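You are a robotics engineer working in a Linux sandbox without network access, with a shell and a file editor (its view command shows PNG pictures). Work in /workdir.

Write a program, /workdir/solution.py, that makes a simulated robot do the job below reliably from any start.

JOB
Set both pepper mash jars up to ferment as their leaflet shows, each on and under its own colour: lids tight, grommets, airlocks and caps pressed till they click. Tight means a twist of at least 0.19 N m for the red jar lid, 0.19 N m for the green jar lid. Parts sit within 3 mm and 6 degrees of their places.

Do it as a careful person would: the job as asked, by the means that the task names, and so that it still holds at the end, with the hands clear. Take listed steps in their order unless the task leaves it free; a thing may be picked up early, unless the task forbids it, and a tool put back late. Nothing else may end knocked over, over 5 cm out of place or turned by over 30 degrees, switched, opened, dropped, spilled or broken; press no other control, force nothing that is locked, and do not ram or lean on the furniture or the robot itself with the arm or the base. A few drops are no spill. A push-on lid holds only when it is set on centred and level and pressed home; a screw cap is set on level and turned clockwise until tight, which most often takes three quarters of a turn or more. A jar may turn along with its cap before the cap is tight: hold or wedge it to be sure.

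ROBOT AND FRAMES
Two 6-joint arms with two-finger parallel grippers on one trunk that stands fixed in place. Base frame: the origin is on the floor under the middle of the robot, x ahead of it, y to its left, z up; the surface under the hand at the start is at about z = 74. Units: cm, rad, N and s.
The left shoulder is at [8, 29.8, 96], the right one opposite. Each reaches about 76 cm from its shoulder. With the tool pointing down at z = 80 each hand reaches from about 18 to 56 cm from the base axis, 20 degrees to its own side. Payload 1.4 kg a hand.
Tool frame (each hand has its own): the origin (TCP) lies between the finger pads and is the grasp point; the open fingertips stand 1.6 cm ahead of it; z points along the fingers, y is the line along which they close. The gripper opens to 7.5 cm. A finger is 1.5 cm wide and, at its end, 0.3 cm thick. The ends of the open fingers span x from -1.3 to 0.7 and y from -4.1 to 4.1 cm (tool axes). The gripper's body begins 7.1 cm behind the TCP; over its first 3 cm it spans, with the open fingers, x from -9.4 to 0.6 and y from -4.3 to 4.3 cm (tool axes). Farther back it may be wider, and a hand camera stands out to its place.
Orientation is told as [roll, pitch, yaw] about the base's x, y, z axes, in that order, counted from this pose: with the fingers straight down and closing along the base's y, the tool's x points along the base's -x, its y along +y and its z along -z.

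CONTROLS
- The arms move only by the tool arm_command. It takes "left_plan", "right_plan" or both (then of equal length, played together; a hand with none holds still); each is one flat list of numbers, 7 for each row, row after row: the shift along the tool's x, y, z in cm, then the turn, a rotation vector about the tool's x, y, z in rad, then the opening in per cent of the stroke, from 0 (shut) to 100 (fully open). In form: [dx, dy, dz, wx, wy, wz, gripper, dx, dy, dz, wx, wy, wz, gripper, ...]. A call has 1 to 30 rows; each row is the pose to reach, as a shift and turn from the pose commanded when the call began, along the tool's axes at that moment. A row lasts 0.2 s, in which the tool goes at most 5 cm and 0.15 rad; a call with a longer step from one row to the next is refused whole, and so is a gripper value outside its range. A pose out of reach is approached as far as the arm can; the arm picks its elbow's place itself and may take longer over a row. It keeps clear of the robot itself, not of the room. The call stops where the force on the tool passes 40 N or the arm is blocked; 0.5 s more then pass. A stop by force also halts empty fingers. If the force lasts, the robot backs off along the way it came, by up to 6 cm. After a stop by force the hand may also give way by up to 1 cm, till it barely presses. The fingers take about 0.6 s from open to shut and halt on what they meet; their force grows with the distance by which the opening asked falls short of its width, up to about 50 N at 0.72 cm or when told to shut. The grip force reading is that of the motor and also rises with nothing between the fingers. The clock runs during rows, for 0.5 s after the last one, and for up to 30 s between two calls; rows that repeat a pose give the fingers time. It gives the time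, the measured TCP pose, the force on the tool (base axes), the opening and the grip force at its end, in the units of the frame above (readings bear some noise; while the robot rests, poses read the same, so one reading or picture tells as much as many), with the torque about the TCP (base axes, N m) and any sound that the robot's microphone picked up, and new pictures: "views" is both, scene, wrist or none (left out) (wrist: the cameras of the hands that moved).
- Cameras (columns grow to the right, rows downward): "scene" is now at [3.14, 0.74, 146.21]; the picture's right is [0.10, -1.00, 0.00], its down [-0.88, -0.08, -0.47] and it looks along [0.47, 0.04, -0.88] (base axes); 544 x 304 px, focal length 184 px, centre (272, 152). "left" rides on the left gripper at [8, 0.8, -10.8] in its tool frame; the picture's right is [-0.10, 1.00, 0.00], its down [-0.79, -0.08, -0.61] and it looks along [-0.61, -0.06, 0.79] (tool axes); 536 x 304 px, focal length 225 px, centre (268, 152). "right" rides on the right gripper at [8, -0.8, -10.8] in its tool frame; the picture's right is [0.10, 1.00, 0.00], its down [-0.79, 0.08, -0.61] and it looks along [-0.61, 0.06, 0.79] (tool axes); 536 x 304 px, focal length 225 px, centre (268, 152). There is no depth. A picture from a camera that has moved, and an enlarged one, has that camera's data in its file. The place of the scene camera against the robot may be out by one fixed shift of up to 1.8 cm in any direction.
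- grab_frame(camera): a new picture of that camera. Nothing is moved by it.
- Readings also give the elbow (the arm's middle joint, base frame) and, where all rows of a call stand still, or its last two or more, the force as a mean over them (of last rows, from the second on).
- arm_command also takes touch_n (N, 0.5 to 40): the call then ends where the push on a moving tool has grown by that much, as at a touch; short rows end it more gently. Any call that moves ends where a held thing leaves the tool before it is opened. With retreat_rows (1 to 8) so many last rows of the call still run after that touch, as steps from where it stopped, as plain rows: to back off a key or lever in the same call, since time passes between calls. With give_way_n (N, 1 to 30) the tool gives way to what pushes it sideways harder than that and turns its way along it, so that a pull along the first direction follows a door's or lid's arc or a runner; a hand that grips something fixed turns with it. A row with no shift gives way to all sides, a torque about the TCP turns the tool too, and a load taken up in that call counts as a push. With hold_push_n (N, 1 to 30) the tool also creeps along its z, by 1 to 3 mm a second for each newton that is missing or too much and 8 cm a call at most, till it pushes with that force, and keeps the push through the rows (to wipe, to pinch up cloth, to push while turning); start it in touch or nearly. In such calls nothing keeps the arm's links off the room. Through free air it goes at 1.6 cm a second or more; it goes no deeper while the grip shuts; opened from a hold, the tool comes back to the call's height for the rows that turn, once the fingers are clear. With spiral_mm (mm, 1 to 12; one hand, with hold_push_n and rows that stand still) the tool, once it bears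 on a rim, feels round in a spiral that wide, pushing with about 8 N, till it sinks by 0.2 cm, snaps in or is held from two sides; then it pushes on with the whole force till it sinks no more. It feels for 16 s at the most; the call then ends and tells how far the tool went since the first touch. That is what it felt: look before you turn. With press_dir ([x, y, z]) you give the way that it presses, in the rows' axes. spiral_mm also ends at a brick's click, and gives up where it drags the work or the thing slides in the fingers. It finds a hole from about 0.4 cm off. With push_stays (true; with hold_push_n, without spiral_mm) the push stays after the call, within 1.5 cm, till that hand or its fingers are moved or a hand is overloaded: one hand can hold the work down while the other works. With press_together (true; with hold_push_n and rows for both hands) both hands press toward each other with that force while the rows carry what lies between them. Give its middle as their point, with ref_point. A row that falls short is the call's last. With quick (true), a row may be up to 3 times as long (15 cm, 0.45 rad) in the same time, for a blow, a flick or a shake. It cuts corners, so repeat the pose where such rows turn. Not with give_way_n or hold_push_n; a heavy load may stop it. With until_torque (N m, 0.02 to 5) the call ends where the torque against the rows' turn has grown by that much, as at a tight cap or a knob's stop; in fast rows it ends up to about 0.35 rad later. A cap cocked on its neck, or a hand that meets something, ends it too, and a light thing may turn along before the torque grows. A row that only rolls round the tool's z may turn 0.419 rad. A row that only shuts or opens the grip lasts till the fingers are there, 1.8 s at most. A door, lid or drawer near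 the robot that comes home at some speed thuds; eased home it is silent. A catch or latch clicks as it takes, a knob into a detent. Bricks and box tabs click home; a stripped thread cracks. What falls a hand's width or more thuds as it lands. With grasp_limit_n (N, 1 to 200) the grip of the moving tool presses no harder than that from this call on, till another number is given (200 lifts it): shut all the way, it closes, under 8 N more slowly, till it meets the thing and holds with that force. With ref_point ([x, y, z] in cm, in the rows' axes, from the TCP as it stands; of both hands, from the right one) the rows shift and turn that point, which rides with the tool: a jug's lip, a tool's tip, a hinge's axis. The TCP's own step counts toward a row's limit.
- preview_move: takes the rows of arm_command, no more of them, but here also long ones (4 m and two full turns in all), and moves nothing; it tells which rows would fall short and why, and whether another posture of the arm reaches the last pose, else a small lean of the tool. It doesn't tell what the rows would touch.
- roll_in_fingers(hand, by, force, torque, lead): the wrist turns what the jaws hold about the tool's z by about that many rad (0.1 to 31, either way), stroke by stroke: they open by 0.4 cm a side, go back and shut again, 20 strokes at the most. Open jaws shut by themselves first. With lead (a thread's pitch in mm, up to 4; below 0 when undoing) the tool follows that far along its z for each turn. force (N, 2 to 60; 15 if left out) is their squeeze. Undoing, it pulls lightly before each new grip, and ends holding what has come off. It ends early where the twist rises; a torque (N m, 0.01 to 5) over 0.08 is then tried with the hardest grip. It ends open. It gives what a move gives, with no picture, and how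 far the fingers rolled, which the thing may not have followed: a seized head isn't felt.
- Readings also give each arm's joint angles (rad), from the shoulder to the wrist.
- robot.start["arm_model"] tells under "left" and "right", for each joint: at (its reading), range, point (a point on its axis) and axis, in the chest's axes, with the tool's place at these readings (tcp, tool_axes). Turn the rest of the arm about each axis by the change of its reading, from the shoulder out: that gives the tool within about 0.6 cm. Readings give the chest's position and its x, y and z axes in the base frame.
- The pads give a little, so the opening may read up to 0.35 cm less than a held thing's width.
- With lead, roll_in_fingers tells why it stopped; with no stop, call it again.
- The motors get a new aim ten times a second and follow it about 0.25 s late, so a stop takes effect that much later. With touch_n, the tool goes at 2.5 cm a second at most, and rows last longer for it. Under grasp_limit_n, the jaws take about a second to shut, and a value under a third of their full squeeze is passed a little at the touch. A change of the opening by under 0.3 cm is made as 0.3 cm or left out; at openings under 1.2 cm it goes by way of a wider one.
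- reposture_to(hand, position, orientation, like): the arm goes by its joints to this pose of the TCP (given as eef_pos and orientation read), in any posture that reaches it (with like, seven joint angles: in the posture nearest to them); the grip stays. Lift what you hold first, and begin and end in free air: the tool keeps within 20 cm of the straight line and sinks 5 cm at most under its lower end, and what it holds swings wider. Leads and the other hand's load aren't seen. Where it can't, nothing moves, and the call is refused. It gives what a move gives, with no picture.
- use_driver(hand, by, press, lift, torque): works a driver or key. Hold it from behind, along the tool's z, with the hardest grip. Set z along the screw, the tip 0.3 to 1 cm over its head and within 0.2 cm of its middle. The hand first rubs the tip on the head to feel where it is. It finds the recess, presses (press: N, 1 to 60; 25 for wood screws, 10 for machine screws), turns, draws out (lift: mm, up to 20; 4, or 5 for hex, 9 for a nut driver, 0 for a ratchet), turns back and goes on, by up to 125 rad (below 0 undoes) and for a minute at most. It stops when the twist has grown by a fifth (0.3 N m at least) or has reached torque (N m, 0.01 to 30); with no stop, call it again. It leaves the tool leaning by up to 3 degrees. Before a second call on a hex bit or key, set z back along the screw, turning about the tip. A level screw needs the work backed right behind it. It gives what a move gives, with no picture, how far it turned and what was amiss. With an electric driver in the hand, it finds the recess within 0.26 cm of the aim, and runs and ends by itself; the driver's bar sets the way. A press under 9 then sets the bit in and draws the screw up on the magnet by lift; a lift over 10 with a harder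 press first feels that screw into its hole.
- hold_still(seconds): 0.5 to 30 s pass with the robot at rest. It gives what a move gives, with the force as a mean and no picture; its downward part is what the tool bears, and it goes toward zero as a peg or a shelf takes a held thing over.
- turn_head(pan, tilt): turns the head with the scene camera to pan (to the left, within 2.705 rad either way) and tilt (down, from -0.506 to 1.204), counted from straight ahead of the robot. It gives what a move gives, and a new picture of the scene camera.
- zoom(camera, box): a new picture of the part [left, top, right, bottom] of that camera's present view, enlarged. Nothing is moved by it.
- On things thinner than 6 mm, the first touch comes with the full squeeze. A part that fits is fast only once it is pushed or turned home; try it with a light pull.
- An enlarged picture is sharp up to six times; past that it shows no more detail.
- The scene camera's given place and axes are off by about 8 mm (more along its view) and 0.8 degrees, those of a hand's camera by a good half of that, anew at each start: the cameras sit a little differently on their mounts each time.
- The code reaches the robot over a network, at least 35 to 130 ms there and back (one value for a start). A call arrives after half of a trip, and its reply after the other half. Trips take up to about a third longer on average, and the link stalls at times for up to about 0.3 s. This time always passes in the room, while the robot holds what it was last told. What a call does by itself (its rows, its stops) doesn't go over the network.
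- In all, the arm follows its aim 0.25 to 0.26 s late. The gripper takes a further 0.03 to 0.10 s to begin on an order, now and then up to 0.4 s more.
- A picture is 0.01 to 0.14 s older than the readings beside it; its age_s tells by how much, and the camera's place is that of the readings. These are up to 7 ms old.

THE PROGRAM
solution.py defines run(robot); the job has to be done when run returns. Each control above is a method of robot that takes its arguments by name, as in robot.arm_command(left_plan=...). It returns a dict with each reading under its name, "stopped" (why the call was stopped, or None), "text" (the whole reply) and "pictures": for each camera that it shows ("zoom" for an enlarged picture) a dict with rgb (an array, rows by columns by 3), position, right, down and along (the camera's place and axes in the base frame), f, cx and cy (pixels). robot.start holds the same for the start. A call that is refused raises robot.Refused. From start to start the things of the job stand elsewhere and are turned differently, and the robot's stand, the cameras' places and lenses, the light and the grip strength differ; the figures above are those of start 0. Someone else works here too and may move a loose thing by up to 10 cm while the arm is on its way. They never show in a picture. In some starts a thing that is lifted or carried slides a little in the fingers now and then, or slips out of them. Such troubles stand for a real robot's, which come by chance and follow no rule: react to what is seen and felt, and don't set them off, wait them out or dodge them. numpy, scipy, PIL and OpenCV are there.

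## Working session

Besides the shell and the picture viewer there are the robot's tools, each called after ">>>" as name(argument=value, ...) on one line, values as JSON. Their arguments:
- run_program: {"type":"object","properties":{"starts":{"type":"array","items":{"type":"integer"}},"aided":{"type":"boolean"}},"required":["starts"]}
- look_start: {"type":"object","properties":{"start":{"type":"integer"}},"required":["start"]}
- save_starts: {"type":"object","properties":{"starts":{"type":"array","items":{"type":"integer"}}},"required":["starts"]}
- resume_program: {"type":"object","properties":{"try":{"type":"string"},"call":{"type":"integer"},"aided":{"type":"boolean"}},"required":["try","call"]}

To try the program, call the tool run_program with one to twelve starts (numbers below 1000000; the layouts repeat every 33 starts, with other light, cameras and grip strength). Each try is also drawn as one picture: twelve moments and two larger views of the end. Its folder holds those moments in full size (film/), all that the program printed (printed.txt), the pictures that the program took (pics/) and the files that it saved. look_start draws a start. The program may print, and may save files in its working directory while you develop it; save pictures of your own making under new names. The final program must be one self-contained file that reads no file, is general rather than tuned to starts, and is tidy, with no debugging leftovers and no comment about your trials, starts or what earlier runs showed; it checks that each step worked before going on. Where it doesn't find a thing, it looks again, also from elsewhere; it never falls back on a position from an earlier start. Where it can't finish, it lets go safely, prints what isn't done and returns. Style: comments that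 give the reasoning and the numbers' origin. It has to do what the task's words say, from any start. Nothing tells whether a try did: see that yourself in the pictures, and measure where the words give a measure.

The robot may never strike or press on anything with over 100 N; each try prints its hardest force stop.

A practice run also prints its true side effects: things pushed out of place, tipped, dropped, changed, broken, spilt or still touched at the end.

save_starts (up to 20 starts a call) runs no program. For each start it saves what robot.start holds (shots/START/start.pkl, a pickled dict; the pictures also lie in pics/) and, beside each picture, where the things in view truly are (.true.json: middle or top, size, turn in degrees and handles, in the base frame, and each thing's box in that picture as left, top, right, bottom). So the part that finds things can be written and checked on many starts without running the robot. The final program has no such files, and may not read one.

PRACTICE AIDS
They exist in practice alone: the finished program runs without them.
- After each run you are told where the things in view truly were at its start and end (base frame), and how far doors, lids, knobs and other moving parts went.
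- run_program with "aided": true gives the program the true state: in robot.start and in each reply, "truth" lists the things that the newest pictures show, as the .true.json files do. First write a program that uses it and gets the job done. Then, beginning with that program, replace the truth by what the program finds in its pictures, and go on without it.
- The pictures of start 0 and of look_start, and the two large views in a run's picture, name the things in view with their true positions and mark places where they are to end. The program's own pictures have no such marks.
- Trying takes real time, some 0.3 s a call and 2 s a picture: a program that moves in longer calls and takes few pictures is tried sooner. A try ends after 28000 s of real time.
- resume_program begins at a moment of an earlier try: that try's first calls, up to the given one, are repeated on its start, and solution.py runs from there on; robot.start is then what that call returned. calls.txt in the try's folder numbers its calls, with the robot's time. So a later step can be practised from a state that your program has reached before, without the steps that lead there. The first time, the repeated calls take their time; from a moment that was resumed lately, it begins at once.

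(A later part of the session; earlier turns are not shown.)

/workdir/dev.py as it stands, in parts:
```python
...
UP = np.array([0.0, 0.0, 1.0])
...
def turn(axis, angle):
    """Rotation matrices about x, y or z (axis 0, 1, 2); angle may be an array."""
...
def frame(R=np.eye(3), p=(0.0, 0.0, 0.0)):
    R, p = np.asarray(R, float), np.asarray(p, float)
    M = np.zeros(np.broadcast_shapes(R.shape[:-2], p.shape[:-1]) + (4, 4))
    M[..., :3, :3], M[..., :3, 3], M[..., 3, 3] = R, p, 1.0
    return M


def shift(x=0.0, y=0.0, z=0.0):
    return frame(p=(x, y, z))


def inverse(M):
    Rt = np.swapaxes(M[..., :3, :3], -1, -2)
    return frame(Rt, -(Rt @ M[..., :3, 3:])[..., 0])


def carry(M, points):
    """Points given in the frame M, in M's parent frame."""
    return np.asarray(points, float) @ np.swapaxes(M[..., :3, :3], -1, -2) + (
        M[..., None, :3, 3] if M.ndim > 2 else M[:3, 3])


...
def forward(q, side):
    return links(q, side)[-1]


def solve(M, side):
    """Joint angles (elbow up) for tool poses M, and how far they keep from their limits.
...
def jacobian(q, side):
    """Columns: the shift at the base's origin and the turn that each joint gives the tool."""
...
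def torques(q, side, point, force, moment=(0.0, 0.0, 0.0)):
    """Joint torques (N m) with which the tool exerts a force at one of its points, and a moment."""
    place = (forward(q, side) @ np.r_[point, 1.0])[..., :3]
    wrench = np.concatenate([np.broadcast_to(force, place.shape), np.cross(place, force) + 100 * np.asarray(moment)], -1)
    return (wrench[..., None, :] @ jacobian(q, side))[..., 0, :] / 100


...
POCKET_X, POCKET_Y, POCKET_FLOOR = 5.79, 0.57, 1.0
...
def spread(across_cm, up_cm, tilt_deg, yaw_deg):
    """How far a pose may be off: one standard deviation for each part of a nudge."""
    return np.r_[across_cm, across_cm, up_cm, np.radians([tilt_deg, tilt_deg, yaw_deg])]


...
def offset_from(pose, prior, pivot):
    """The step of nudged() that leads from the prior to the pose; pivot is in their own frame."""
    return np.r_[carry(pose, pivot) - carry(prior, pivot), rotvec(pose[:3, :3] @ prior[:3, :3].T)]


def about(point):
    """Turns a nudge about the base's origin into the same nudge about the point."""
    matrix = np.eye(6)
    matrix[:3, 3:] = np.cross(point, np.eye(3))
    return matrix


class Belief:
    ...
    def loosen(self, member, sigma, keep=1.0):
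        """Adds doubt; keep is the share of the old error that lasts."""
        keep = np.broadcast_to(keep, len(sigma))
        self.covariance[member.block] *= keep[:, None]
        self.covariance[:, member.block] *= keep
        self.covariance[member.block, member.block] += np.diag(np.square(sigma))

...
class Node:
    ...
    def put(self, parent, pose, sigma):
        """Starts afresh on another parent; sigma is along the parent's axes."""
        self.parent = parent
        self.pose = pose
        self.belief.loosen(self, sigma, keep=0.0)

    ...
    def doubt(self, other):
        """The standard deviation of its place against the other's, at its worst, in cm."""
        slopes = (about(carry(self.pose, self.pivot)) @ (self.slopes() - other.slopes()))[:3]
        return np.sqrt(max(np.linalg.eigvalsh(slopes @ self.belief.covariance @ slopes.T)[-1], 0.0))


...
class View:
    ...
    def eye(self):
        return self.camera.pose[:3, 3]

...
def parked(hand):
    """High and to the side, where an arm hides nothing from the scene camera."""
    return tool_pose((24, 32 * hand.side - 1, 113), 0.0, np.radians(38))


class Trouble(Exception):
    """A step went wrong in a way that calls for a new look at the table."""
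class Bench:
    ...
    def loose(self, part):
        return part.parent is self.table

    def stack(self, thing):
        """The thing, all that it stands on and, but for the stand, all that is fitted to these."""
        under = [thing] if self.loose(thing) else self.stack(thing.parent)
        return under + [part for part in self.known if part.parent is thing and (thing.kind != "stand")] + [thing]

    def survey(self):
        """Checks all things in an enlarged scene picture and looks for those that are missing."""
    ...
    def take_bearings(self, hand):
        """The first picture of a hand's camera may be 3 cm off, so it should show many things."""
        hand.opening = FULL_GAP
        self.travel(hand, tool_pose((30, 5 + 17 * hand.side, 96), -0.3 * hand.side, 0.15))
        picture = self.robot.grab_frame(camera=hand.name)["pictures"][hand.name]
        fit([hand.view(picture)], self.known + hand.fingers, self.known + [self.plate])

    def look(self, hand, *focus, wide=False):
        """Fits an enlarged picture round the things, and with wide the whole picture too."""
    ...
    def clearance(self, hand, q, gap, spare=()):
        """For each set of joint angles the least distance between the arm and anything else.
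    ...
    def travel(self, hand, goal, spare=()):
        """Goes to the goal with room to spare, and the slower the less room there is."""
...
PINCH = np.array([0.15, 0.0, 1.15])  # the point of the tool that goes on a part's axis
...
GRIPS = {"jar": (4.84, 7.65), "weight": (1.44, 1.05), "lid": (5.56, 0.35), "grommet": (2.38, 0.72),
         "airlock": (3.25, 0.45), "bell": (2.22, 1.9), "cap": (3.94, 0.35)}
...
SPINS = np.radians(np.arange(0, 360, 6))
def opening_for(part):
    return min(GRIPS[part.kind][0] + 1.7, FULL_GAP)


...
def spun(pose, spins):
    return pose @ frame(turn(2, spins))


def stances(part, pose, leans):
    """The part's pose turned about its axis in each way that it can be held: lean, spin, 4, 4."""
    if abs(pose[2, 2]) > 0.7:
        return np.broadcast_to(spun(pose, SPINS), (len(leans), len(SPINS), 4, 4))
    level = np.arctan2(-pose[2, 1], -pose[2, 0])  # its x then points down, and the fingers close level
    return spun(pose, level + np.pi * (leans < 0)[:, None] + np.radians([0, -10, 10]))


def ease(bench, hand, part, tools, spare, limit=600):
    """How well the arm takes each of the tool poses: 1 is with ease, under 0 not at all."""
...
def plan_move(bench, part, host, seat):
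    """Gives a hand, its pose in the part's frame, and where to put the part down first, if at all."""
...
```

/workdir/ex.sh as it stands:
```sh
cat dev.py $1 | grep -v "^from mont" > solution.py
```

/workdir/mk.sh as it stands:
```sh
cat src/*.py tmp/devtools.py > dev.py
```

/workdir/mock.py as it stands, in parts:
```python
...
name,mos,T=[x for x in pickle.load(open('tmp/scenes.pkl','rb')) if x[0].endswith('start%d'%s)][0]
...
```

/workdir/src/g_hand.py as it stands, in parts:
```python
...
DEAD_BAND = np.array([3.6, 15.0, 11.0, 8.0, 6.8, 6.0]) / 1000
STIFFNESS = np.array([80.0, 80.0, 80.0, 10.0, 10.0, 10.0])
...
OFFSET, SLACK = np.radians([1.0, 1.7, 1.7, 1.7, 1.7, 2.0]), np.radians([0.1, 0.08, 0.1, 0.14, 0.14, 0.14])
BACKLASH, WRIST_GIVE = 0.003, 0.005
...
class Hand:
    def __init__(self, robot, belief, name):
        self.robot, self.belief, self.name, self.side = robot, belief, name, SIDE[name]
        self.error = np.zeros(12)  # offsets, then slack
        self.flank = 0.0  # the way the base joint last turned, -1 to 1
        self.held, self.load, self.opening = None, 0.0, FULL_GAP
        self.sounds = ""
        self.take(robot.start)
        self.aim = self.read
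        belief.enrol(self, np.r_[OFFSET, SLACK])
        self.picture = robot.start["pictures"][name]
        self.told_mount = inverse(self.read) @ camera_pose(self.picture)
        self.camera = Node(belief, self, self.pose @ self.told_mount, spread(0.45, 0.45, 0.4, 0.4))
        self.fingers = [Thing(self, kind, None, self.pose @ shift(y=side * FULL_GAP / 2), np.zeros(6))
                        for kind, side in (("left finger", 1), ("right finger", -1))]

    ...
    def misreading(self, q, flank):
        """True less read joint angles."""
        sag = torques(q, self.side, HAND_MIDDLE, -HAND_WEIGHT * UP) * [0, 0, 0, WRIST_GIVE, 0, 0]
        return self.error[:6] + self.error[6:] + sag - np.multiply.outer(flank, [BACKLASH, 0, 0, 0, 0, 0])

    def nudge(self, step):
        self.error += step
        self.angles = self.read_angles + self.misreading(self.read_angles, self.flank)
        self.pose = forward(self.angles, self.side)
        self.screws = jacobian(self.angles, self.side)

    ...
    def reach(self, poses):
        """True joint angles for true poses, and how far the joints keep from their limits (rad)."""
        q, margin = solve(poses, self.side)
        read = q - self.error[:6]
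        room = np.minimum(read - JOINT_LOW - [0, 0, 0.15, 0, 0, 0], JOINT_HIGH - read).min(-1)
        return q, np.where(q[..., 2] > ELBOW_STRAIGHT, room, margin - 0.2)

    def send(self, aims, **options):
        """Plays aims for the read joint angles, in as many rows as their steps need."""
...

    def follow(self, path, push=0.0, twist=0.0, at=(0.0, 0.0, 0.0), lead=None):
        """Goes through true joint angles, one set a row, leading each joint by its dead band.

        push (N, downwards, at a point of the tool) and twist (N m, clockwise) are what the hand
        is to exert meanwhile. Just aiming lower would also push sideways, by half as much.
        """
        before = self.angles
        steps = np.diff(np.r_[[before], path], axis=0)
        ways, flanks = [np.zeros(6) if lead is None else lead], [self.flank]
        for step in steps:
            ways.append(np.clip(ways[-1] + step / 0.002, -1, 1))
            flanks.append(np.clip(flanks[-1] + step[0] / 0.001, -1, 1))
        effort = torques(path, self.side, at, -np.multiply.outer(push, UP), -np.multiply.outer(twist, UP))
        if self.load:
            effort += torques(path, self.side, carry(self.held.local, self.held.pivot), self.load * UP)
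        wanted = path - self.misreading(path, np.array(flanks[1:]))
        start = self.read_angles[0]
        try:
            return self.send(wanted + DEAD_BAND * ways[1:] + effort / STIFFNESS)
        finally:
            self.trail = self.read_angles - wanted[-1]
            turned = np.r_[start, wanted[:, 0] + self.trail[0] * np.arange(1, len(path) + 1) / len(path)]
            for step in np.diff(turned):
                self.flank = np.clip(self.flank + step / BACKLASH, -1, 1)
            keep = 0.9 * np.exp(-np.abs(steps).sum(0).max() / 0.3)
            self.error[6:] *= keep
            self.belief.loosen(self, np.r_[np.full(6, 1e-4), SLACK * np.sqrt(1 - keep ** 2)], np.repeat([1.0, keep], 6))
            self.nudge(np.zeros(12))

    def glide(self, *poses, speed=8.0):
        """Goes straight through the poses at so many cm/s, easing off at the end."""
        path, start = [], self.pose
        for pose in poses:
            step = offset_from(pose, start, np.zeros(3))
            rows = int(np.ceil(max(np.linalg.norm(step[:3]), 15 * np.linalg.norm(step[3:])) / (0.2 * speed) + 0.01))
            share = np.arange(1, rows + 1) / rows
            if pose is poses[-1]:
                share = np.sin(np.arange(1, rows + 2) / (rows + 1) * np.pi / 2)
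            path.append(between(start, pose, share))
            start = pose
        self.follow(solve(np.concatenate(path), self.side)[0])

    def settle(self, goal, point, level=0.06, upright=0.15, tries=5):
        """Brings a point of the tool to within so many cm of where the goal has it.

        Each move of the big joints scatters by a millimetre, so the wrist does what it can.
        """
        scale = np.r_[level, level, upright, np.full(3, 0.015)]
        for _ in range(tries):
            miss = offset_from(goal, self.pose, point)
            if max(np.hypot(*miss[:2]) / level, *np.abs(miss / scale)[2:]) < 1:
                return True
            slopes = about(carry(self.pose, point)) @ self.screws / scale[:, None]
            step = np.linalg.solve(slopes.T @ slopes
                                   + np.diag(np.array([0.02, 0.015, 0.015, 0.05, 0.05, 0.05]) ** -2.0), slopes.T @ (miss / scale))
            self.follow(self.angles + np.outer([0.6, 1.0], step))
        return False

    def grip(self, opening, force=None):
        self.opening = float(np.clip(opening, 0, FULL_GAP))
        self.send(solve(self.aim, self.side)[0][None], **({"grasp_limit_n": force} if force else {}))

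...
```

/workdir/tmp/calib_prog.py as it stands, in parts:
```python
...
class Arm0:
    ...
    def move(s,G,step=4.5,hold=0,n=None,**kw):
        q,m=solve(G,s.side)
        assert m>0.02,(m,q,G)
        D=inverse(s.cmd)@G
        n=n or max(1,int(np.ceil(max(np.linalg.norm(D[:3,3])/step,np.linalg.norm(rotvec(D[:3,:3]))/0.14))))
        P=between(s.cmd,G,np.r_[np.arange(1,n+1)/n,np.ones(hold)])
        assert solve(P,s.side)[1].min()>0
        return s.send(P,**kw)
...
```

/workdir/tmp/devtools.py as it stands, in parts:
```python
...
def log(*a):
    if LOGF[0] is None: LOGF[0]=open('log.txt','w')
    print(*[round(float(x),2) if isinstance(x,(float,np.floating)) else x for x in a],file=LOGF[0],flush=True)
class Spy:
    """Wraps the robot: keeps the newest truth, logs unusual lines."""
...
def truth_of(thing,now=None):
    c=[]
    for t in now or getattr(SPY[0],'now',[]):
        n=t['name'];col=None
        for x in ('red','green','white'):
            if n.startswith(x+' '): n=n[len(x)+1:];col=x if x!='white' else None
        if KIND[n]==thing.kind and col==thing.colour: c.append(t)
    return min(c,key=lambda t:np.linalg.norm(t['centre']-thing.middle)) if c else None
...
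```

```bash
cd /workdir && python3 - <<'E'
s=open('src/g_hand.py').read()
i=s.index('    def follow(self');j=s.index('    def glide(self')
s=s[:i]+'''    def move(self, aims, steps):
        """Plays the aims, and books what the steps of the joints do to their backlash and slack."""
        start = self.read_angles[0]
        try:
            self.send(aims)
        finally:
            for step in steps[:, 0] + (self.read_angles[0] - start - steps[:, 0].sum()) / len(steps):
                self.flank = np.clip(self.flank + step / BACKLASH, -1, 1)
            keep = 0.95 * np.exp(-np.abs(steps).sum(0).max() / 0.3)
            self.error[6:] *= keep
            self.belief.loosen(self, np.r_[np.full(6, 1e-4), SLACK * np.sqrt(1 - keep ** 2)], np.repeat([1.0, keep], 6))
            self.nudge(np.zeros(12))

    def follow(self, path, push=0.0, twist=0.0, at=(0.0, 0.0, 0.0)):
        """Goes through true joint angles, one set a row, leading each joint by its dead band.

        push (N, downwards, at a point of the tool) and twist (N m, clockwise) are what the hand
        is to exert meanwhile. Just aiming lower would also push sideways, by half as much.
        """
        steps = np.diff(np.r_[[self.angles], path], axis=0)
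        ways, flanks = [np.zeros(6)], [self.flank]
        for step in steps:
            ways.append(np.clip(ways[-1] + step / 0.002, -1, 1))
            flanks.append(np.clip(flanks[-1] + step[0] / 0.001, -1, 1))
        effort = torques(path, self.side, at, -np.multiply.outer(push, UP), -np.multiply.outer(twist, UP))
        if self.load:
            effort += torques(path, self.side, carry(self.held.local, self.held.pivot), self.load * UP)
        self.ways = ways[-1]
        self.move(path - self.misreading(path, np.array(flanks[1:])) + DEAD_BAND * ways[1:] + effort / STIFFNESS, steps)

    def jog(self, step, rows=2):
        """Moves some joints a little and rests the others in the middle of their dead bands.

        The aims go on from where they are, so that steady errors drop out after a few steps.
        """
        ways = np.sign(step)
        aim = solve(self.aim, self.side)[0] + DEAD_BAND * (ways - self.ways)
        self.ways = ways
        self.move(aim + np.outer(np.arange(1, rows + 1) / rows, step), step[None])

'''+s[j:]
i=s.index('    def settle(self');j=s.index('    def grip(self')
s=s[:i]+'''    def shoulder_step(self, angles, point, height):
        """The step of the shoulder alone that takes a point of the tool to the height."""
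        step = np.zeros(6)
        for _ in range(2):
            place = carry(forward(angles + step, self.side), point)
            step[1] += (height - place[2]) / (about(place) @ jacobian(angles + step, self.side))[2, 1]
        return step

    def take_aim(self, goal, point, over, within=0.04):
        """Hovers so that sink() will land a point of the tool where the goal has it.

        A move of all joints scatters by a millimetre, since the big ones stick and slip. So
        the wrist makes the last corrections, and then only the shoulder moves.
        """
        height = carry(goal, point)[2]
        scale = np.r_[within, within, 0.01, np.radians([1.2, 1.2, 0.6])]
        for attempt in range(9):
            landing = self.angles + self.shoulder_step(self.angles, point, height)
            miss = offset_from(goal, forward(landing, self.side), point) / scale
            if max(np.hypot(*miss[:2]), *np.abs(miss[3:]) / (1 + attempt / 3)) < 1:
                return
            slopes = about(carry(goal, point)) @ jacobian(landing, self.side) / scale[:, None]
            step = np.linalg.lstsq(slopes, miss, rcond=None)[0]
            step[np.abs(step) < [0.012, 0, 0.012, 0, 0, 0]] = 0
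            free = [1, 3, 4, 5]
            step[free] += np.linalg.lstsq(slopes[:, free], miss - slopes @ step, rcond=None)[0]
            step[np.abs(step) < [0, 9, 0, 0.0008, 0.0008, 0.003]] = 0
            if abs(carry(forward(self.angles + step, self.side), point)[2] - height - over) > 0.45 * over:
                step += self.shoulder_step(self.angles + step, point, height + over)
            self.jog(step)

    def sink(self, point, height):
        self.jog(self.shoulder_step(self.angles, point, height), rows=4)

'''+s[j:]
s=s.replace("""        self.flank = 0.0  # the way the base joint last turned, -1 to 1
""","""        self.flank = 0.0  # the way the base joint last turned, -1 to 1
        self.ways = np.zeros(6)  # by what share of their dead bands the aims lead the joints
""")
open('src/g_hand.py','w').write(s)
E
cat > src/j_job.py <<'E'


# ---------------------------------------------------------------------------
# The job
# ---------------------------------------------------------------------------

# The leaflet's steps: the part, what it goes on, and the height of its bottom over that
# thing's bottom where it first can touch and where it is home.
STEPS = [("jar", "stand", 3.13, POCKET_FLOOR), ("weight", "jar", 9.15, 5.7), ("lid", "jar", 9.15, 7.7),
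         ("grommet", "lid", 1.73, 1.21), ("airlock", "grommet", 1.5, -0.17), ("bell", "airlock", 6.7, 2.8),
         ("cap", "airlock", 6.7, 5.4)]
SEEN = 0.25  # the least share of met edges for a thing that is where it is thought to be
JAR_WEIGHT = 2.9  # N, from how far the joints give under it; the other parts are too light to tell


class Seat:
    """The place of one part."""

    def __init__(self, kind, colour, host, mouth, home):
        self.kind, self.colour, self.host, self.mouth, self.home = kind, colour, host, mouth, home
        self.centre = shift(POCKET_X * (1 if colour == "green" else -1), POCKET_Y) if kind == "jar" else np.eye(4)

    def at(self, height):
        return self.host.pose @ self.centre @ shift(z=height)

    def miss(self, part):
        """The part's distance from the seat's axis, its height in the host, and its tilt in degrees."""
        pose = inverse(self.at(0)) @ part.pose
        return np.hypot(*pose[:2, 3]), pose[2, 3], np.degrees(np.arccos(min(pose[2, 2], 1.0)))


def lookout(bench, hand, grip):
    """A pose back from the grip that shows the part, with the fingers higher than any loose jar."""
    poses = np.array([shift(z=up) @ grip @ shift(z=-back) for back in (7, 10, 13, 16) for up in (0, 2, 4, 6)])
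    q, margin = hand.reach(poses)
    room = bench.clearance(hand, q, hand.opening)
    score = np.minimum(margin / 0.15, 1) + np.minimum(room / 2.5, 1) + np.minimum(poses[:, 2, 3] - 86, 0) / 6
    score -= np.linalg.norm(poses[:, :3, 3] - grip[:3, 3], axis=1) / 50 + 9 * ((margin < 0.03) | (room < 0.3))
    return poses[np.argmax(score)]


def pick_up(bench, hand, part, hold):
    if part.doubt(hand) > 1.2:
        bench.take_bearings(hand)
    hand.opening = opening_for(part)
    bench.travel(hand, lookout(bench, hand, part.pose @ hold))
    bench.belief.loosen(part, spread(0.15, 0, 0, 2))
    if bench.look(hand, part, wide=True).get(part, 0) < SEEN:
        raise Trouble(f"the {part.name} is not where it was")
    bench.travel(hand, shift(z=0.7) @ part.pose @ hold, [bench.top])
    if bench.look(hand, part).get(part, 0) < SEEN:
        raise Trouble(f"the {part.name} is not where it was")
    hand.take_aim(part.pose @ hold, PINCH, 0.7, within=0.08)
    height = carry(part.pose @ hold, PINCH)[2]
    for _ in range(3):
        if abs(carry(hand.pose, PINCH)[2] - height) > 0.12:
            hand.sink(PINCH, height)
    hand.grip(0, 50)
    if not 0.6 < hand.gap / GRIPS[part.kind][0] < 1.15:
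        hand.grip(opening_for(part))
        raise Trouble(f"the fingers missed the {part.name}")
    centred = inverse(hand.pose) @ part.pose
    centred[1, 3] -= carry(centred, part.pivot)[1]
    part.put(hand, hand.pose @ centred, np.r_[0.15, 0.05, 0.15, np.radians([1.5, 2.5, 1.5])])
    hand.held, hand.load = part, JAR_WEIGHT * (part.kind == "jar")
    hand.glide(shift(z=2.5) @ hand.pose, speed=5)
    bench.look(hand, part)


def let_go(bench, hand, parent, sigma):
    part = hand.held
    pose = part.pose
    hand.grip(hand.gap + 1.3)
    hand.held, hand.load = None, 0.0
    part.put(parent, pose, sigma)


def withdraw(bench, hand):
    hand.glide(shift(z=2.0) @ hand.pose @ shift(z=-1.5), speed=6)


def put_down(bench, hand, part, spot):
    tools = stances(part, spot, np.array([-part.local[0, 2]]))[0] @ inverse(part.local)
    tool = tools[np.argmax(ease(bench, hand, part, tools, [bench.top]))]
    bench.travel(hand, shift(z=2.0) @ tool)
    hand.glide(shift(z=-0.05) @ tool, speed=3)
    let_go(bench, hand, bench.table, np.zeros(6))
    part.put(bench.table, tool @ inverse(hand.pose) @ part.pose, spread(0.3, 0.02, 0.2, 6))
    withdraw(bench, hand)
E
cat > tmp/e4.py <<'E'
def run(robot):
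    robot=Spy(robot);b=Bench(robot);log('known',len(b.known),b.extent)
    stand=b.parts[1];got={}
    def rep(tag,hand,part,seat,m=None):
        d=(inverse(seat.at(0))@part.pose);e=part.middle-seat.at(0)[:3,3];tp,th=truth_of(part),truth_of(seat.host);s=''
        if tp and th and m is not None:
            o=carry(frame(turn(2,np.radians(th['yaw']))),seat.centre[:3,3]);s='true %s z %.2f tilt %s/%s'%((np.array(tp['centre'])-th['centre']-o)[:2],tp['foot_top_z'][0]-th['foot_top_z'][0],tp['tilt'],th['tilt'])
        log('  %s #%d t%.0f est %s bot %s z %.2f tilt %.1f | %s'%(tag,NV[0],robot.clock,e[:2],(part.pose-seat.at(0))[:2,3],d[2,3],seat.miss(part)[2],s),'' if m is None else 'met %.2f %.2f'%(m.get(part,-1),m.get(seat.host,-1)),'F',np.round(robot.last[hand.name+'_contact_force']).astype(int))
    col='red' if robot.start['right_eef_pos'][0]*100%2<1 else 'green'
    for kind,hk,mouth,home in STEPS:
            host=stand if hk=='stand' else got[hk,col];seat=Seat(kind,col,host,mouth,home)
            for tries in range(4):
                ps=[p for p in b.known if p.kind==kind and p.colour in (col,None) and b.loose(p)]
                part=min(ps,key=lambda p:np.linalg.norm(p.middle-seat.at(0)[:3,3]))
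                hand,hold,spot=plan_move(b,part,host,seat.at(home));log(part.name,hand.name,np.array(plan_move.last),spot is not None)
                other=[h for h in b.hands if h is not hand][0];b.travel(other,parked(other))
                try: pick_up(b,hand,part,hold)
                except Trouble as e: log(e);b.survey();continue
                log('  #%d gap'%NV[0],hand.gap,'inhand',offset_from(part.local,inverse(hold),part.pivot)*[1,1,1,57,57,57])
                if spot is None: break
                put_down(b,hand,part,spot)
            spare=b.stack(host)
            S=SPINS if kind!='jar' else np.arange(4)*np.pi/2
            sc=np.minimum(*[ease(b,hand,part,spun(seat.at(z),S)@inverse(part.local),spare) for z in (home,mouth+1.5)])
            if kind=='lid':
                W=max(w for w in range(5,19) if w==5 or np.min([np.roll(sc,k) for k in range(w+1)],0).max()>.4)
                sc=np.min([np.roll(sc,k) for k in range(W+1)],0);W=W*6;log('stroke',W)
            spin=S[np.argmax(sc)];T=lambda z,s=0:spun(seat.at(z),spin+s)@inverse(part.local);bot=lambda:part.local[:3,3]
            Z=lambda z:seat.at(z)[2,3]
            b.travel(hand,T(mouth+1.6));b.belief.loosen(part,spread(.1,.1,1,1));rep('hover',hand,part,seat,b.look(hand,part,host,wide=True))
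            hand.glide(T(mouth+.55),speed=3)
            for peck in range(7):
                m=b.look(hand,part,host);rep('near',hand,part,seat,m)
                off=shift(*(0.12*(peck>0)*np.array([np.cos(peck*2.1+.5*(peck>3)),np.sin(peck*2.1+.5*(peck>3))])))
                c=robot.calls;hand.take_aim(off@T(mouth),bot(),.55);c=robot.calls-c
                hand.sink(bot(),Z(max(mouth-.7,home-.2)));rep('sunk(%d)'%c,hand,part,seat)
                if seat.miss(part)[1]<mouth-.3 or (kind in('grommet','airlock','cap') and peck>=1): break
                b.belief.loosen(part,spread(.03,.03,.5,.5));rep('   on rim',hand,part,seat,b.look(hand,part,host))
                hand.sink(bot(),Z(mouth+.55+seat.miss(part)[1]-max(mouth-.7,home-.2)))
            low={'weight':8.15,'bell':5.05}.get(kind,home-.1)
            if kind=='jar': hand.load=0
            if kind in('jar','weight','bell','lid'): hand.glide(T(low),speed=1.5)
            b.belief.loosen(host if kind=='jar' else got['jar',col],spread(.07,0,.5,1));b.belief.loosen(part,spread(.05,.05,1,1));rep('down',hand,part,seat,b.look(hand,part,host))
            if kind in ('grommet','airlock','cap'):
                f0=0;hand.sounds=''
                for f in (4,8,12,16,20,25,30):
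                    q=hand.reach(T(min(home,seat.miss(part)[1]-.15)))[0]
                    hand.follow(np.tile(q,(3,1)),push=np.linspace(f0,f,4)[1:],at=bot());f0=f;b.belief.loosen(hand,np.r_[np.zeros(6),SLACK*2]);b.belief.loosen(part,spread(.05,.05,1,1))
                    rep('press %d %s'%(f,((hand.angles-q)*1000).round()),hand,part,seat,b.look(hand,part,host))
                    if 'click' in hand.sounds: break
                hand.follow(np.tile(hand.angles,(3,1)),push=np.linspace(f0,0,4)[1:],at=bot())
            if kind=='lid':
                tot=0;done=False
                for stroke in range(14):
                    for k in range(W//15):
                        a=-np.radians(15)*(k+np.arange(1,4)/3);z=seat.miss(part)[1]
                        q=hand.reach(T(z,a))[0];hand.follow(q,push=8,at=bot());tot+=15
                        tq=STIFFNESS*(solve(hand.aim,hand.side)[0]-hand.read_angles-DEAD_BAND*hand.ways)
                        w=np.linalg.solve((about(part.middle)@hand.screws*np.array([.01]*3+[1]*3)[:,None]).T,tq)
                        r=robot.last;M=np.array(r[hand.name+'_moment'])+np.cross((hand.pose[:3,3]-part.middle)/100,r[hand.name+'_contact_force'])
                        log('   turn',tot,'Mz %.2f'%M[2],'own',w,((hand.angles-q[-1])*1000).round(),'z %.2f'%seat.miss(part)[1])
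                        if w[5]<-.35: done=True;break
                    hand.follow(np.tile(hand.angles,(2,1)),push=[4,0],at=bot())
                    b.belief.loosen(part,spread(.05,.05,1,1));rep('stroke',hand,part,seat,b.look(hand,part,host));ts=truth_of(stand);log('   yaws',[t and t['yaw'] for t in (truth_of(part),truth_of(host),ts)])
                    if done or tot>700: break
                    hand.grip(7.5);z=seat.miss(part)[1];hand.follow(hand.reach(T(z+.05,np.radians(np.linspace(-15*(k+1),0,2*k+4)[1:])))[0]);hand.grip(0,50)
            let_go(b,hand,host,spread(.1,.2,2,1))
            if kind in ('weight','bell'): part.put(host,seat.at(home),spread(.2,.4,2,1))
            withdraw(b,hand);rep('left',hand,part,seat,b.look(hand,part,host));got[kind,col]=part
E
sh mk.sh; sh ex.sh tmp/e4.py; ./py mock.py 7; grep -v heard /tmp/mock/log.txt | cut -c1-150 | head -24
```

```text
sim 191 s, 56 pictures, real 51 s
known 18 (array([ 24.75, -26.5 ]), array([87.5 , 47.25]))
green jar right [ 1. 25.  1.  1.] False
  #7 gap 4.74 inhand [-0.   -0.    0.    0.08  0.    0.03]
  hover #8 t22 est [0.84 0.66] bot [1.02 0.8 ] z 6.27 tilt 2.8 |  met 0.80 0.80 F [0 0 0]
  near #9 t24 est [0.87 0.68] bot [1.04 0.82] z 5.22 tilt 2.8 |  met 0.80 0.80 F [0 0 0]
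  sunk(1) #9 t26 est [-0.15 -0.11] bot [-0.2  -0.14] z 2.43 tilt 0.7 |   F [0 0 0]
  down #10 t28 est [-0.01  0.  ] bot [-0.01  0.  ] z 0.88 tilt 0.0 |  met 0.80 0.80 F [0 0 0]
  left #11 t31 est [-0.01  0.  ] bot [-0.01  0.  ] z 0.88 tilt 0.0 |  met 0.80 0.80 F [0 0 0]
weight left [1. 5. 1. 1.] True
  #14 gap 1.34 inhand [ 0.   -0.   -0.    0.09 -0.2  -0.  ]
weight left [ 0.99 20.    1.    1.  ] False
  #17 gap 1.34 inhand [ 0.01 -0.   -0.   -0.07 -0.18  0.03]
  hover #18 t64 est [ 0.01 -0.  ] bot [ 0.01 -0.  ] z 10.75 tilt 0.0 |  met 0.80 0.80 F [0 0 0]
  near #19 t65 est [ 0.01 -0.  ] bot [ 0.01 -0.  ] z 9.70 tilt 0.0 |  met 0.80 0.80 F [0 0 0]
  sunk(1) #19 t68 est [-0.13  0.08] bot [-0.14  0.09] z 8.45 tilt 0.8 |   F [0 0 0]
  down #20 t69 est [ 0.01 -0.  ] bot [ 0.01 -0.  ] z 8.15 tilt 0.0 |  met 0.80 0.80 F [0 0 0]
  left #21 t71 est [ 0.01 -0.  ] bot [ 0.01 -0.  ] z 5.70 tilt 0.0 |  met 0.80 0.80 F [0 0 0]
green lid left [ 0.97 25.    0.98  1.  ] False
  #24 gap 5.46 inhand [ 0.    0.   -0.    0.04 -0.15 -0.02]
stroke 108
  hover #25 t86 est [ 0.03 -0.02] bot [ 0.03 -0.02] z 10.87 tilt 0.1 |  met 0.80 0.80 F [0 0 0]
  near #26 t88 est [ 0.01 -0.  ] bot [ 0.01 -0.  ] z 9.70 tilt 0.0 |  met 0.80 0.80 F [0 0 0]
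  sunk(1) #26 t90 est [-0.13  0.09] bot [-0.14  0.1 ] z 8.45 tilt 0.8 |   F [0 0 0]
  down #27 t92 est [ 0.01 -0.  ] bot [ 0.01 -0.  ] z 7.60 tilt 0.0 |  met 0.80 0.80 F [0 0 0]Traceback (most recent call last):
  File "/workdir/mock.py", line 58, in <module>
    try: G['run'](M)
         ~~~~~~~~^^^
  File "solution.py", line 1524, in run
    b.travel(hand,T(mouth+1.6));b.belief.loosen(part,spread(.1,.1,1,1));rep('hover',hand,part,seat,b.look(hand,part,host,wide=True))
    ~~~~~~~~^^^^^^^^^^^^^^^^^^^
  File "solution.py", line 1182, in travel
    raise Trouble(f"no free way for the {hand.name} hand")
dev.Trouble: no free way for the left hand
```

```bash
cd /workdir && grep -v "heard\|turn" /tmp/mock/log.txt | cut -c1-150 | tail -8
```

```text
green grommet left [ 0.99 20.    0.98 -0.38] True
  #33 gap 2.28 inhand [ 0.    0.   -0.   -0.06 -0.26  0.02]
green grommet left [ 1.    5.    1.   -0.38] True
  #36 gap 2.28 inhand [ 0.   -0.   -0.   -0.06 -0.15  0.  ]
green grommet left [ 1.    5.    1.   -0.38] True
  #39 gap 2.28 inhand [ 0.01 -0.   -0.   -0.08 -0.27  0.  ]
green grommet left [ 1.    5.    1.   -0.38] True
  #42 gap 2.28 inhand [ 0.   -0.   -0.   -0.05 -0.15  0.  ]
```

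>>> run_program(starts=[4,5,7,8], aided=true)

```text
start 4: the program crashed; ended at 304 s after 272 calls; force stops 0; side effects: mash grommet green is still touched; picture: runs/016_start4/film.png
truly, at the start (base frame, cm): jar stand middle [53.9, 3.6, 75.6], turned -91.0 degrees; red mash jar middle [58.1, 24.0, 78.6], turned -89.0 degrees; glass weight middle [32.5, 24.5, 75.1], turned -92.0 degrees; white airlock bell middle [40.3, 8.4, 75.5], turned -103.0 degrees; green mash jar middle [46.6, -14.6, 78.6], turned -70.0 degrees; glass weight middle [30.2, -12.6, 75.1], turned -148.0 degrees; white airlock bell middle [37.1, -11.7, 75.5], turned 173.0 degrees; red jar lid middle [46.3, 23.6, 74.9], turned -33.0 degrees; red grommet middle [44.1, 2.6, 74.8], turned 3.0 degrees; red airlock middle [45.8, 34.7, 75.7], turned 129.0 degrees; red airlock cap middle [28.4, 38.1, 74.8], turned -49.0 degrees; green jar lid middle [39.9, -5.0, 74.9], turned 89.0 degrees; green grommet middle [35.3, 1.8, 74.8], turned -1.0 degrees; green airlock middle [28.8, -20.3, 75.7], turned 127.0 degrees; green airlock cap middle [28.9, 5.7, 74.8], turned 93.0 degrees; airlock rack middle [54.0, 33.5, 75.2], turned -90.0 degrees
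truly, at the end (base frame, cm): jar stand middle [54.0, 3.6, 75.6], turned -90.0 degrees; red mash jar middle [58.1, 24.0, 78.6], turned -89.0 degrees; glass weight middle [32.5, 24.5, 75.1], turned -92.0 degrees; white airlock bell middle [40.3, 8.4, 75.5], turned -103.0 degrees; green mash jar middle [54.7, -1.1, 79.5], turned -90.0 degrees; glass weight middle [52.7, -15.8, 75.1], turned 175.0 degrees; white airlock bell middle [37.1, -11.7, 75.5], turned 173.0 degrees; red jar lid middle [46.3, 23.6, 74.9], turned -33.0 degrees; red grommet middle [44.1, 2.6, 74.8], turned 3.0 degrees; red airlock middle [45.8, 34.7, 75.7], turned 129.0 degrees; red airlock cap middle [28.4, 38.1, 74.8], turned -49.0 degrees; green jar lid middle [46.5, -3.2, 75.6], turned 129.0 degrees; green grommet middle [54.1, -3.1, 82.7], turned -27.0 degrees; green airlock middle [28.8, -20.3, 75.7], turned 127.0 degrees; green airlock cap middle [28.9, 5.7, 74.8], turned 93.0 degrees; airlock leaflet middle [73.7, 1.5, 87.3], turned -91.0 degrees
Traceback (most recent call last):
  File "solution.py", line 1542, in run
    hand.follow(np.tile(q,(3,1)),push=np.linspace(f0,f,4)[1:],at=bot());f0=f;b.belief.loosen(hand,np.r_[np.zeros(6),SLACK*2]);b.belief.loosen(part,spread(.05,.05,1,1))
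    ~~~~~~~~~~~^^^^^^^^^^^^^^^^^^^^^^^^^^^^^^^^^^^^^^^^^^^^^^^^^^^^^^^^
  File "solution.py", line 914, in follow
    self.move(path - self.misreading(path, np.array(flanks[1:])) + DEAD_BAND * ways[1:] + effort / STIFFNESS, steps)
    ~~~~~~~~~^^^^^^^^^^^^^^^^^^^^^^^^^^^^^^^^^^^^^^^^^^^^^^^^^^^^^^^^^^^^^^^^^^^^^^^^^^^^^^^^^^^^^^^^^^^^^^^^^^^^^^^
  File "solution.py", line 890, in move
    self.send(aims)
    ~~~~~~~~~^^^^^^
  File "solution.py", line 1485, in send
    try: return _send(s,aims,**o)
                ~~~~~^^^^^^^^^^^^
  File "solution.py", line 883, in send
    raise Overload(reply["stopped"])
dev.Overload: stopped in row 3 (right hand): the arm was blocked; the commanded pose is now the measured one

start 5: the program crashed; ended at 238 s after 219 calls; force stops 0; side effects: none; picture: runs/016_start5/film.png
truly, at the start (base frame, cm): jar stand middle [49.4, 4.4, 75.6], turned -93.0 degrees; red mash jar middle [38.7, 36.0, 78.6], turned -115.0 degrees; glass weight middle [46.9, 25.9, 75.1], turned -129.0 degrees; white airlock bell middle [67.8, 27.1, 75.5], turned 179.0 degrees; green mash jar middle [49.8, -12.9, 78.6], turned -93.0 degrees; glass weight middle [42.0, -21.9, 75.1], turned 88.0 degrees; white airlock bell middle [31.3, -10.8, 75.5], turned 45.0 degrees; red jar lid middle [33.5, 24.7, 74.9], turned 87.0 degrees; red grommet middle [38.4, 17.7, 74.8], turned -166.0 degrees; red airlock middle [59.3, 13.5, 75.7], turned 121.0 degrees; red airlock cap middle [36.1, 9.7, 74.8], turned 129.0 degrees; green jar lid middle [41.0, -13.3, 74.9], turned 115.0 degrees; green grommet middle [36.7, -5.6, 74.8], turned -80.0 degrees; green airlock middle [48.9, -19.4, 75.7], turned 159.0 degrees; green airlock cap middle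 [32.0, -19.9, 74.8], turned -68.0 degrees; airlock rack middle [54.0, 33.5, 75.2], turned -90.0 degrees
truly, at the end (base frame, cm): jar stand middle [49.3, 4.4, 75.6], turned -92.0 degrees; red mash jar middle [50.2, 10.2, 79.8], turned 175.0 degrees; glass weight middle [50.3, 10.0, 82.1], turned -152.0 degrees; white airlock bell middle [67.8, 27.1, 75.5], turned 179.0 degrees; green mash jar middle [49.8, -12.9, 78.6], turned -93.0 degrees; glass weight middle [42.0, -21.9, 75.1], turned 88.0 degrees; white airlock bell middle [31.3, -10.8, 75.5], turned 45.0 degrees; red jar lid middle [50.2, 10.2, 84.4], turned 35.0 degrees; red grommet middle [38.4, 17.6, 74.8], turned -163.0 degrees; red airlock middle [59.3, 13.5, 75.7], turned 121.0 degrees; red airlock cap middle [36.1, 9.7, 74.8], turned 129.0 degrees; green jar lid middle [41.0, -13.3, 74.9], turned 115.0 degrees; green grommet middle [36.7, -5.6, 74.8], turned -80.0 degrees; green airlock middle [48.9, -19.4, 75.7], turned 159.0 degrees; green airlock cap middle [32.0, -19.9, 74.8], turned -68.0 degrees
Traceback (most recent call last):
  File "solution.py", line 1524, in run
    b.travel(hand,T(mouth+1.6));b.belief.loosen(part,spread(.1,.1,1,1));rep('hover',hand,part,seat,b.look(hand,part,host,wide=True))
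    ~~~~~~~~^^^^^^^^^^^^^^^^^^^
  File "solution.py", line 1182, in travel
    raise Trouble(f"no free way for the {hand.name} hand")
dev.Trouble: no free way for the left hand

start 7: the program crashed; ended at 316 s after 303 calls; force stops 0; side effects: none; picture: runs/016_start7/film.png
truly, at the start (base frame, cm): jar stand middle [49.6, 11.2, 75.6], turned -92.0 degrees; red mash jar middle [37.4, 41.8, 78.6], turned -160.0 degrees; glass weight middle [46.5, 29.8, 75.1], turned 62.0 degrees; white airlock bell middle [51.5, 45.2, 75.5], turned 78.0 degrees; green mash jar middle [51.1, -7.6, 78.6], turned 167.0 degrees; glass weight middle [31.8, -18.8, 75.1], turned -76.0 degrees; white airlock bell middle [48.0, -18.4, 75.5], turned -104.0 degrees; red jar lid middle [37.7, 7.7, 74.9], turned 180.0 degrees; red grommet middle [61.4, 31.5, 74.8], turned 104.0 degrees; red airlock middle [61.2, 23.3, 75.7], turned 96.0 degrees; red airlock cap middle [37.2, 15.1, 74.8], turned -58.0 degrees; green jar lid middle [32.0, -8.0, 74.9], turned -72.0 degrees; green grommet middle [29.9, 11.0, 74.8], turned 167.0 degrees; green airlock middle [38.7, -2.5, 75.7], turned 90.0 degrees; green airlock cap middle [40.4, -12.5, 74.8], turned -73.0 degrees; airlock rack middle [54.0, 38.5, 75.2], turned -90.0 degrees
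truly, at the end (base frame, cm): jar stand middle [49.6, 11.2, 75.6], turned -92.0 degrees; red mash jar middle [37.4, 41.8, 78.6], turned -160.0 degrees; glass weight middle [49.8, 5.4, 82.1], turned 58.0 degrees; white airlock bell middle [51.5, 45.2, 75.5], turned 78.0 degrees; green mash jar middle [49.9, 5.3, 79.8], turned 177.0 degrees; glass weight middle [31.8, -18.8, 75.1], turned -76.0 degrees; white airlock bell middle [48.0, -18.4, 75.5], turned -104.0 degrees; red jar lid middle [37.7, 7.7, 74.9], turned 180.0 degrees; red grommet middle [61.4, 31.5, 74.8], turned 104.0 degrees; red airlock middle [61.2, 23.3, 75.7], turned 96.0 degrees; red airlock cap middle [37.2, 15.1, 74.8], turned -58.0 degrees; green jar lid middle [49.9, 5.3, 84.3], turned 150.0 degrees; green grommet middle [32.7, 1.9, 74.8], turned 174.0 degrees; green airlock middle [38.7, -2.5, 75.7], turned 90.0 degrees; green airlock cap middle [40.4, -12.5, 74.8], turned -73.0 degrees
Traceback (most recent call last):
  File "solution.py", line 1524, in run
    b.travel(hand,T(mouth+1.6));b.belief.loosen(part,spread(.1,.1,1,1));rep('hover',hand,part,seat,b.look(hand,part,host,wide=True))
    ~~~~~~~~^^^^^^^^^^^^^^^^^^^
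  File "solution.py", line 1182, in travel
    raise Trouble(f"no free way for the {hand.name} hand")
dev.Trouble: no free way for the left hand

start 8: the program crashed; ended at 280 s after 260 calls; force stops 0; side effects: none; picture: runs/016_start8/film.png
truly, at the start (base frame, cm): jar stand middle [50.1, 7.0, 75.6], turned -49.0 degrees; red mash jar middle [49.9, 25.0, 78.6], turned 153.0 degrees; glass weight middle [31.8, 20.1, 75.1], turned -95.0 degrees; white airlock bell middle [40.7, 38.7, 75.5], turned 18.0 degrees; green mash jar middle [53.4, -14.9, 78.6], turned 34.0 degrees; glass weight middle [31.3, 3.0, 75.1], turned -101.0 degrees; white airlock bell middle [44.6, -19.2, 75.5], turned 152.0 degrees; red jar lid middle [39.4, 26.5, 74.9], turned 23.0 degrees; red grommet middle [69.9, 31.0, 74.8], turned 67.0 degrees; red airlock middle [58.6, 29.7, 75.7], turned -97.0 degrees; red airlock cap middle [35.1, 35.2, 74.8], turned -92.0 degrees; green jar lid middle [38.7, -10.9, 74.9], turned 79.0 degrees; green grommet middle [28.7, -5.0, 74.8], turned 117.0 degrees; green airlock middle [62.9, -28.4, 75.7], turned 109.0 degrees; green airlock cap middle [38.8, -22.1, 74.8], turned -178.0 degrees; airlock rack middle [53.9, 33.5, 75.2], turned -91.0 degrees
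truly, at the end (base frame, cm): jar stand middle [50.1, 7.0, 75.6], turned -49.0 degrees; red mash jar middle [49.9, 25.0, 78.6], turned 153.0 degrees; glass weight middle [31.8, 20.1, 75.1], turned -95.0 degrees; white airlock bell middle [40.7, 38.7, 75.5], turned 18.0 degrees; green mash jar middle [54.3, 3.0, 79.8], turned 40.0 degrees; glass weight middle [54.1, 2.9, 82.1], turned -121.0 degrees; white airlock bell middle [44.6, -19.2, 75.5], turned 152.0 degrees; red jar lid middle [39.4, 26.5, 74.9], turned 23.0 degrees; red grommet middle [69.9, 31.0, 74.8], turned 67.0 degrees; red airlock middle [58.6, 29.7, 75.7], turned -97.0 degrees; red airlock cap middle [35.1, 35.2, 74.8], turned -92.0 degrees; green jar lid middle [54.3, 3.0, 84.5], turned 69.0 degrees; green grommet middle [28.8, -5.0, 74.8], turned 113.0 degrees; green airlock middle [62.9, -28.4, 75.7], turned 109.0 degrees; green airlock cap middle [38.8, -22.1, 74.8], turned -178.0 degrees
Traceback (most recent call last):
  File "solution.py", line 1524, in run
    b.travel(hand,T(mouth+1.6));b.belief.loosen(part,spread(.1,.1,1,1));rep('hover',hand,part,seat,b.look(hand,part,host,wide=True))
    ~~~~~~~~^^^^^^^^^^^^^^^^^^^
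  File "solution.py", line 1182, in travel
    raise Trouble(f"no free way for the {hand.name} hand")
dev.Trouble: no free way for the left hand
```

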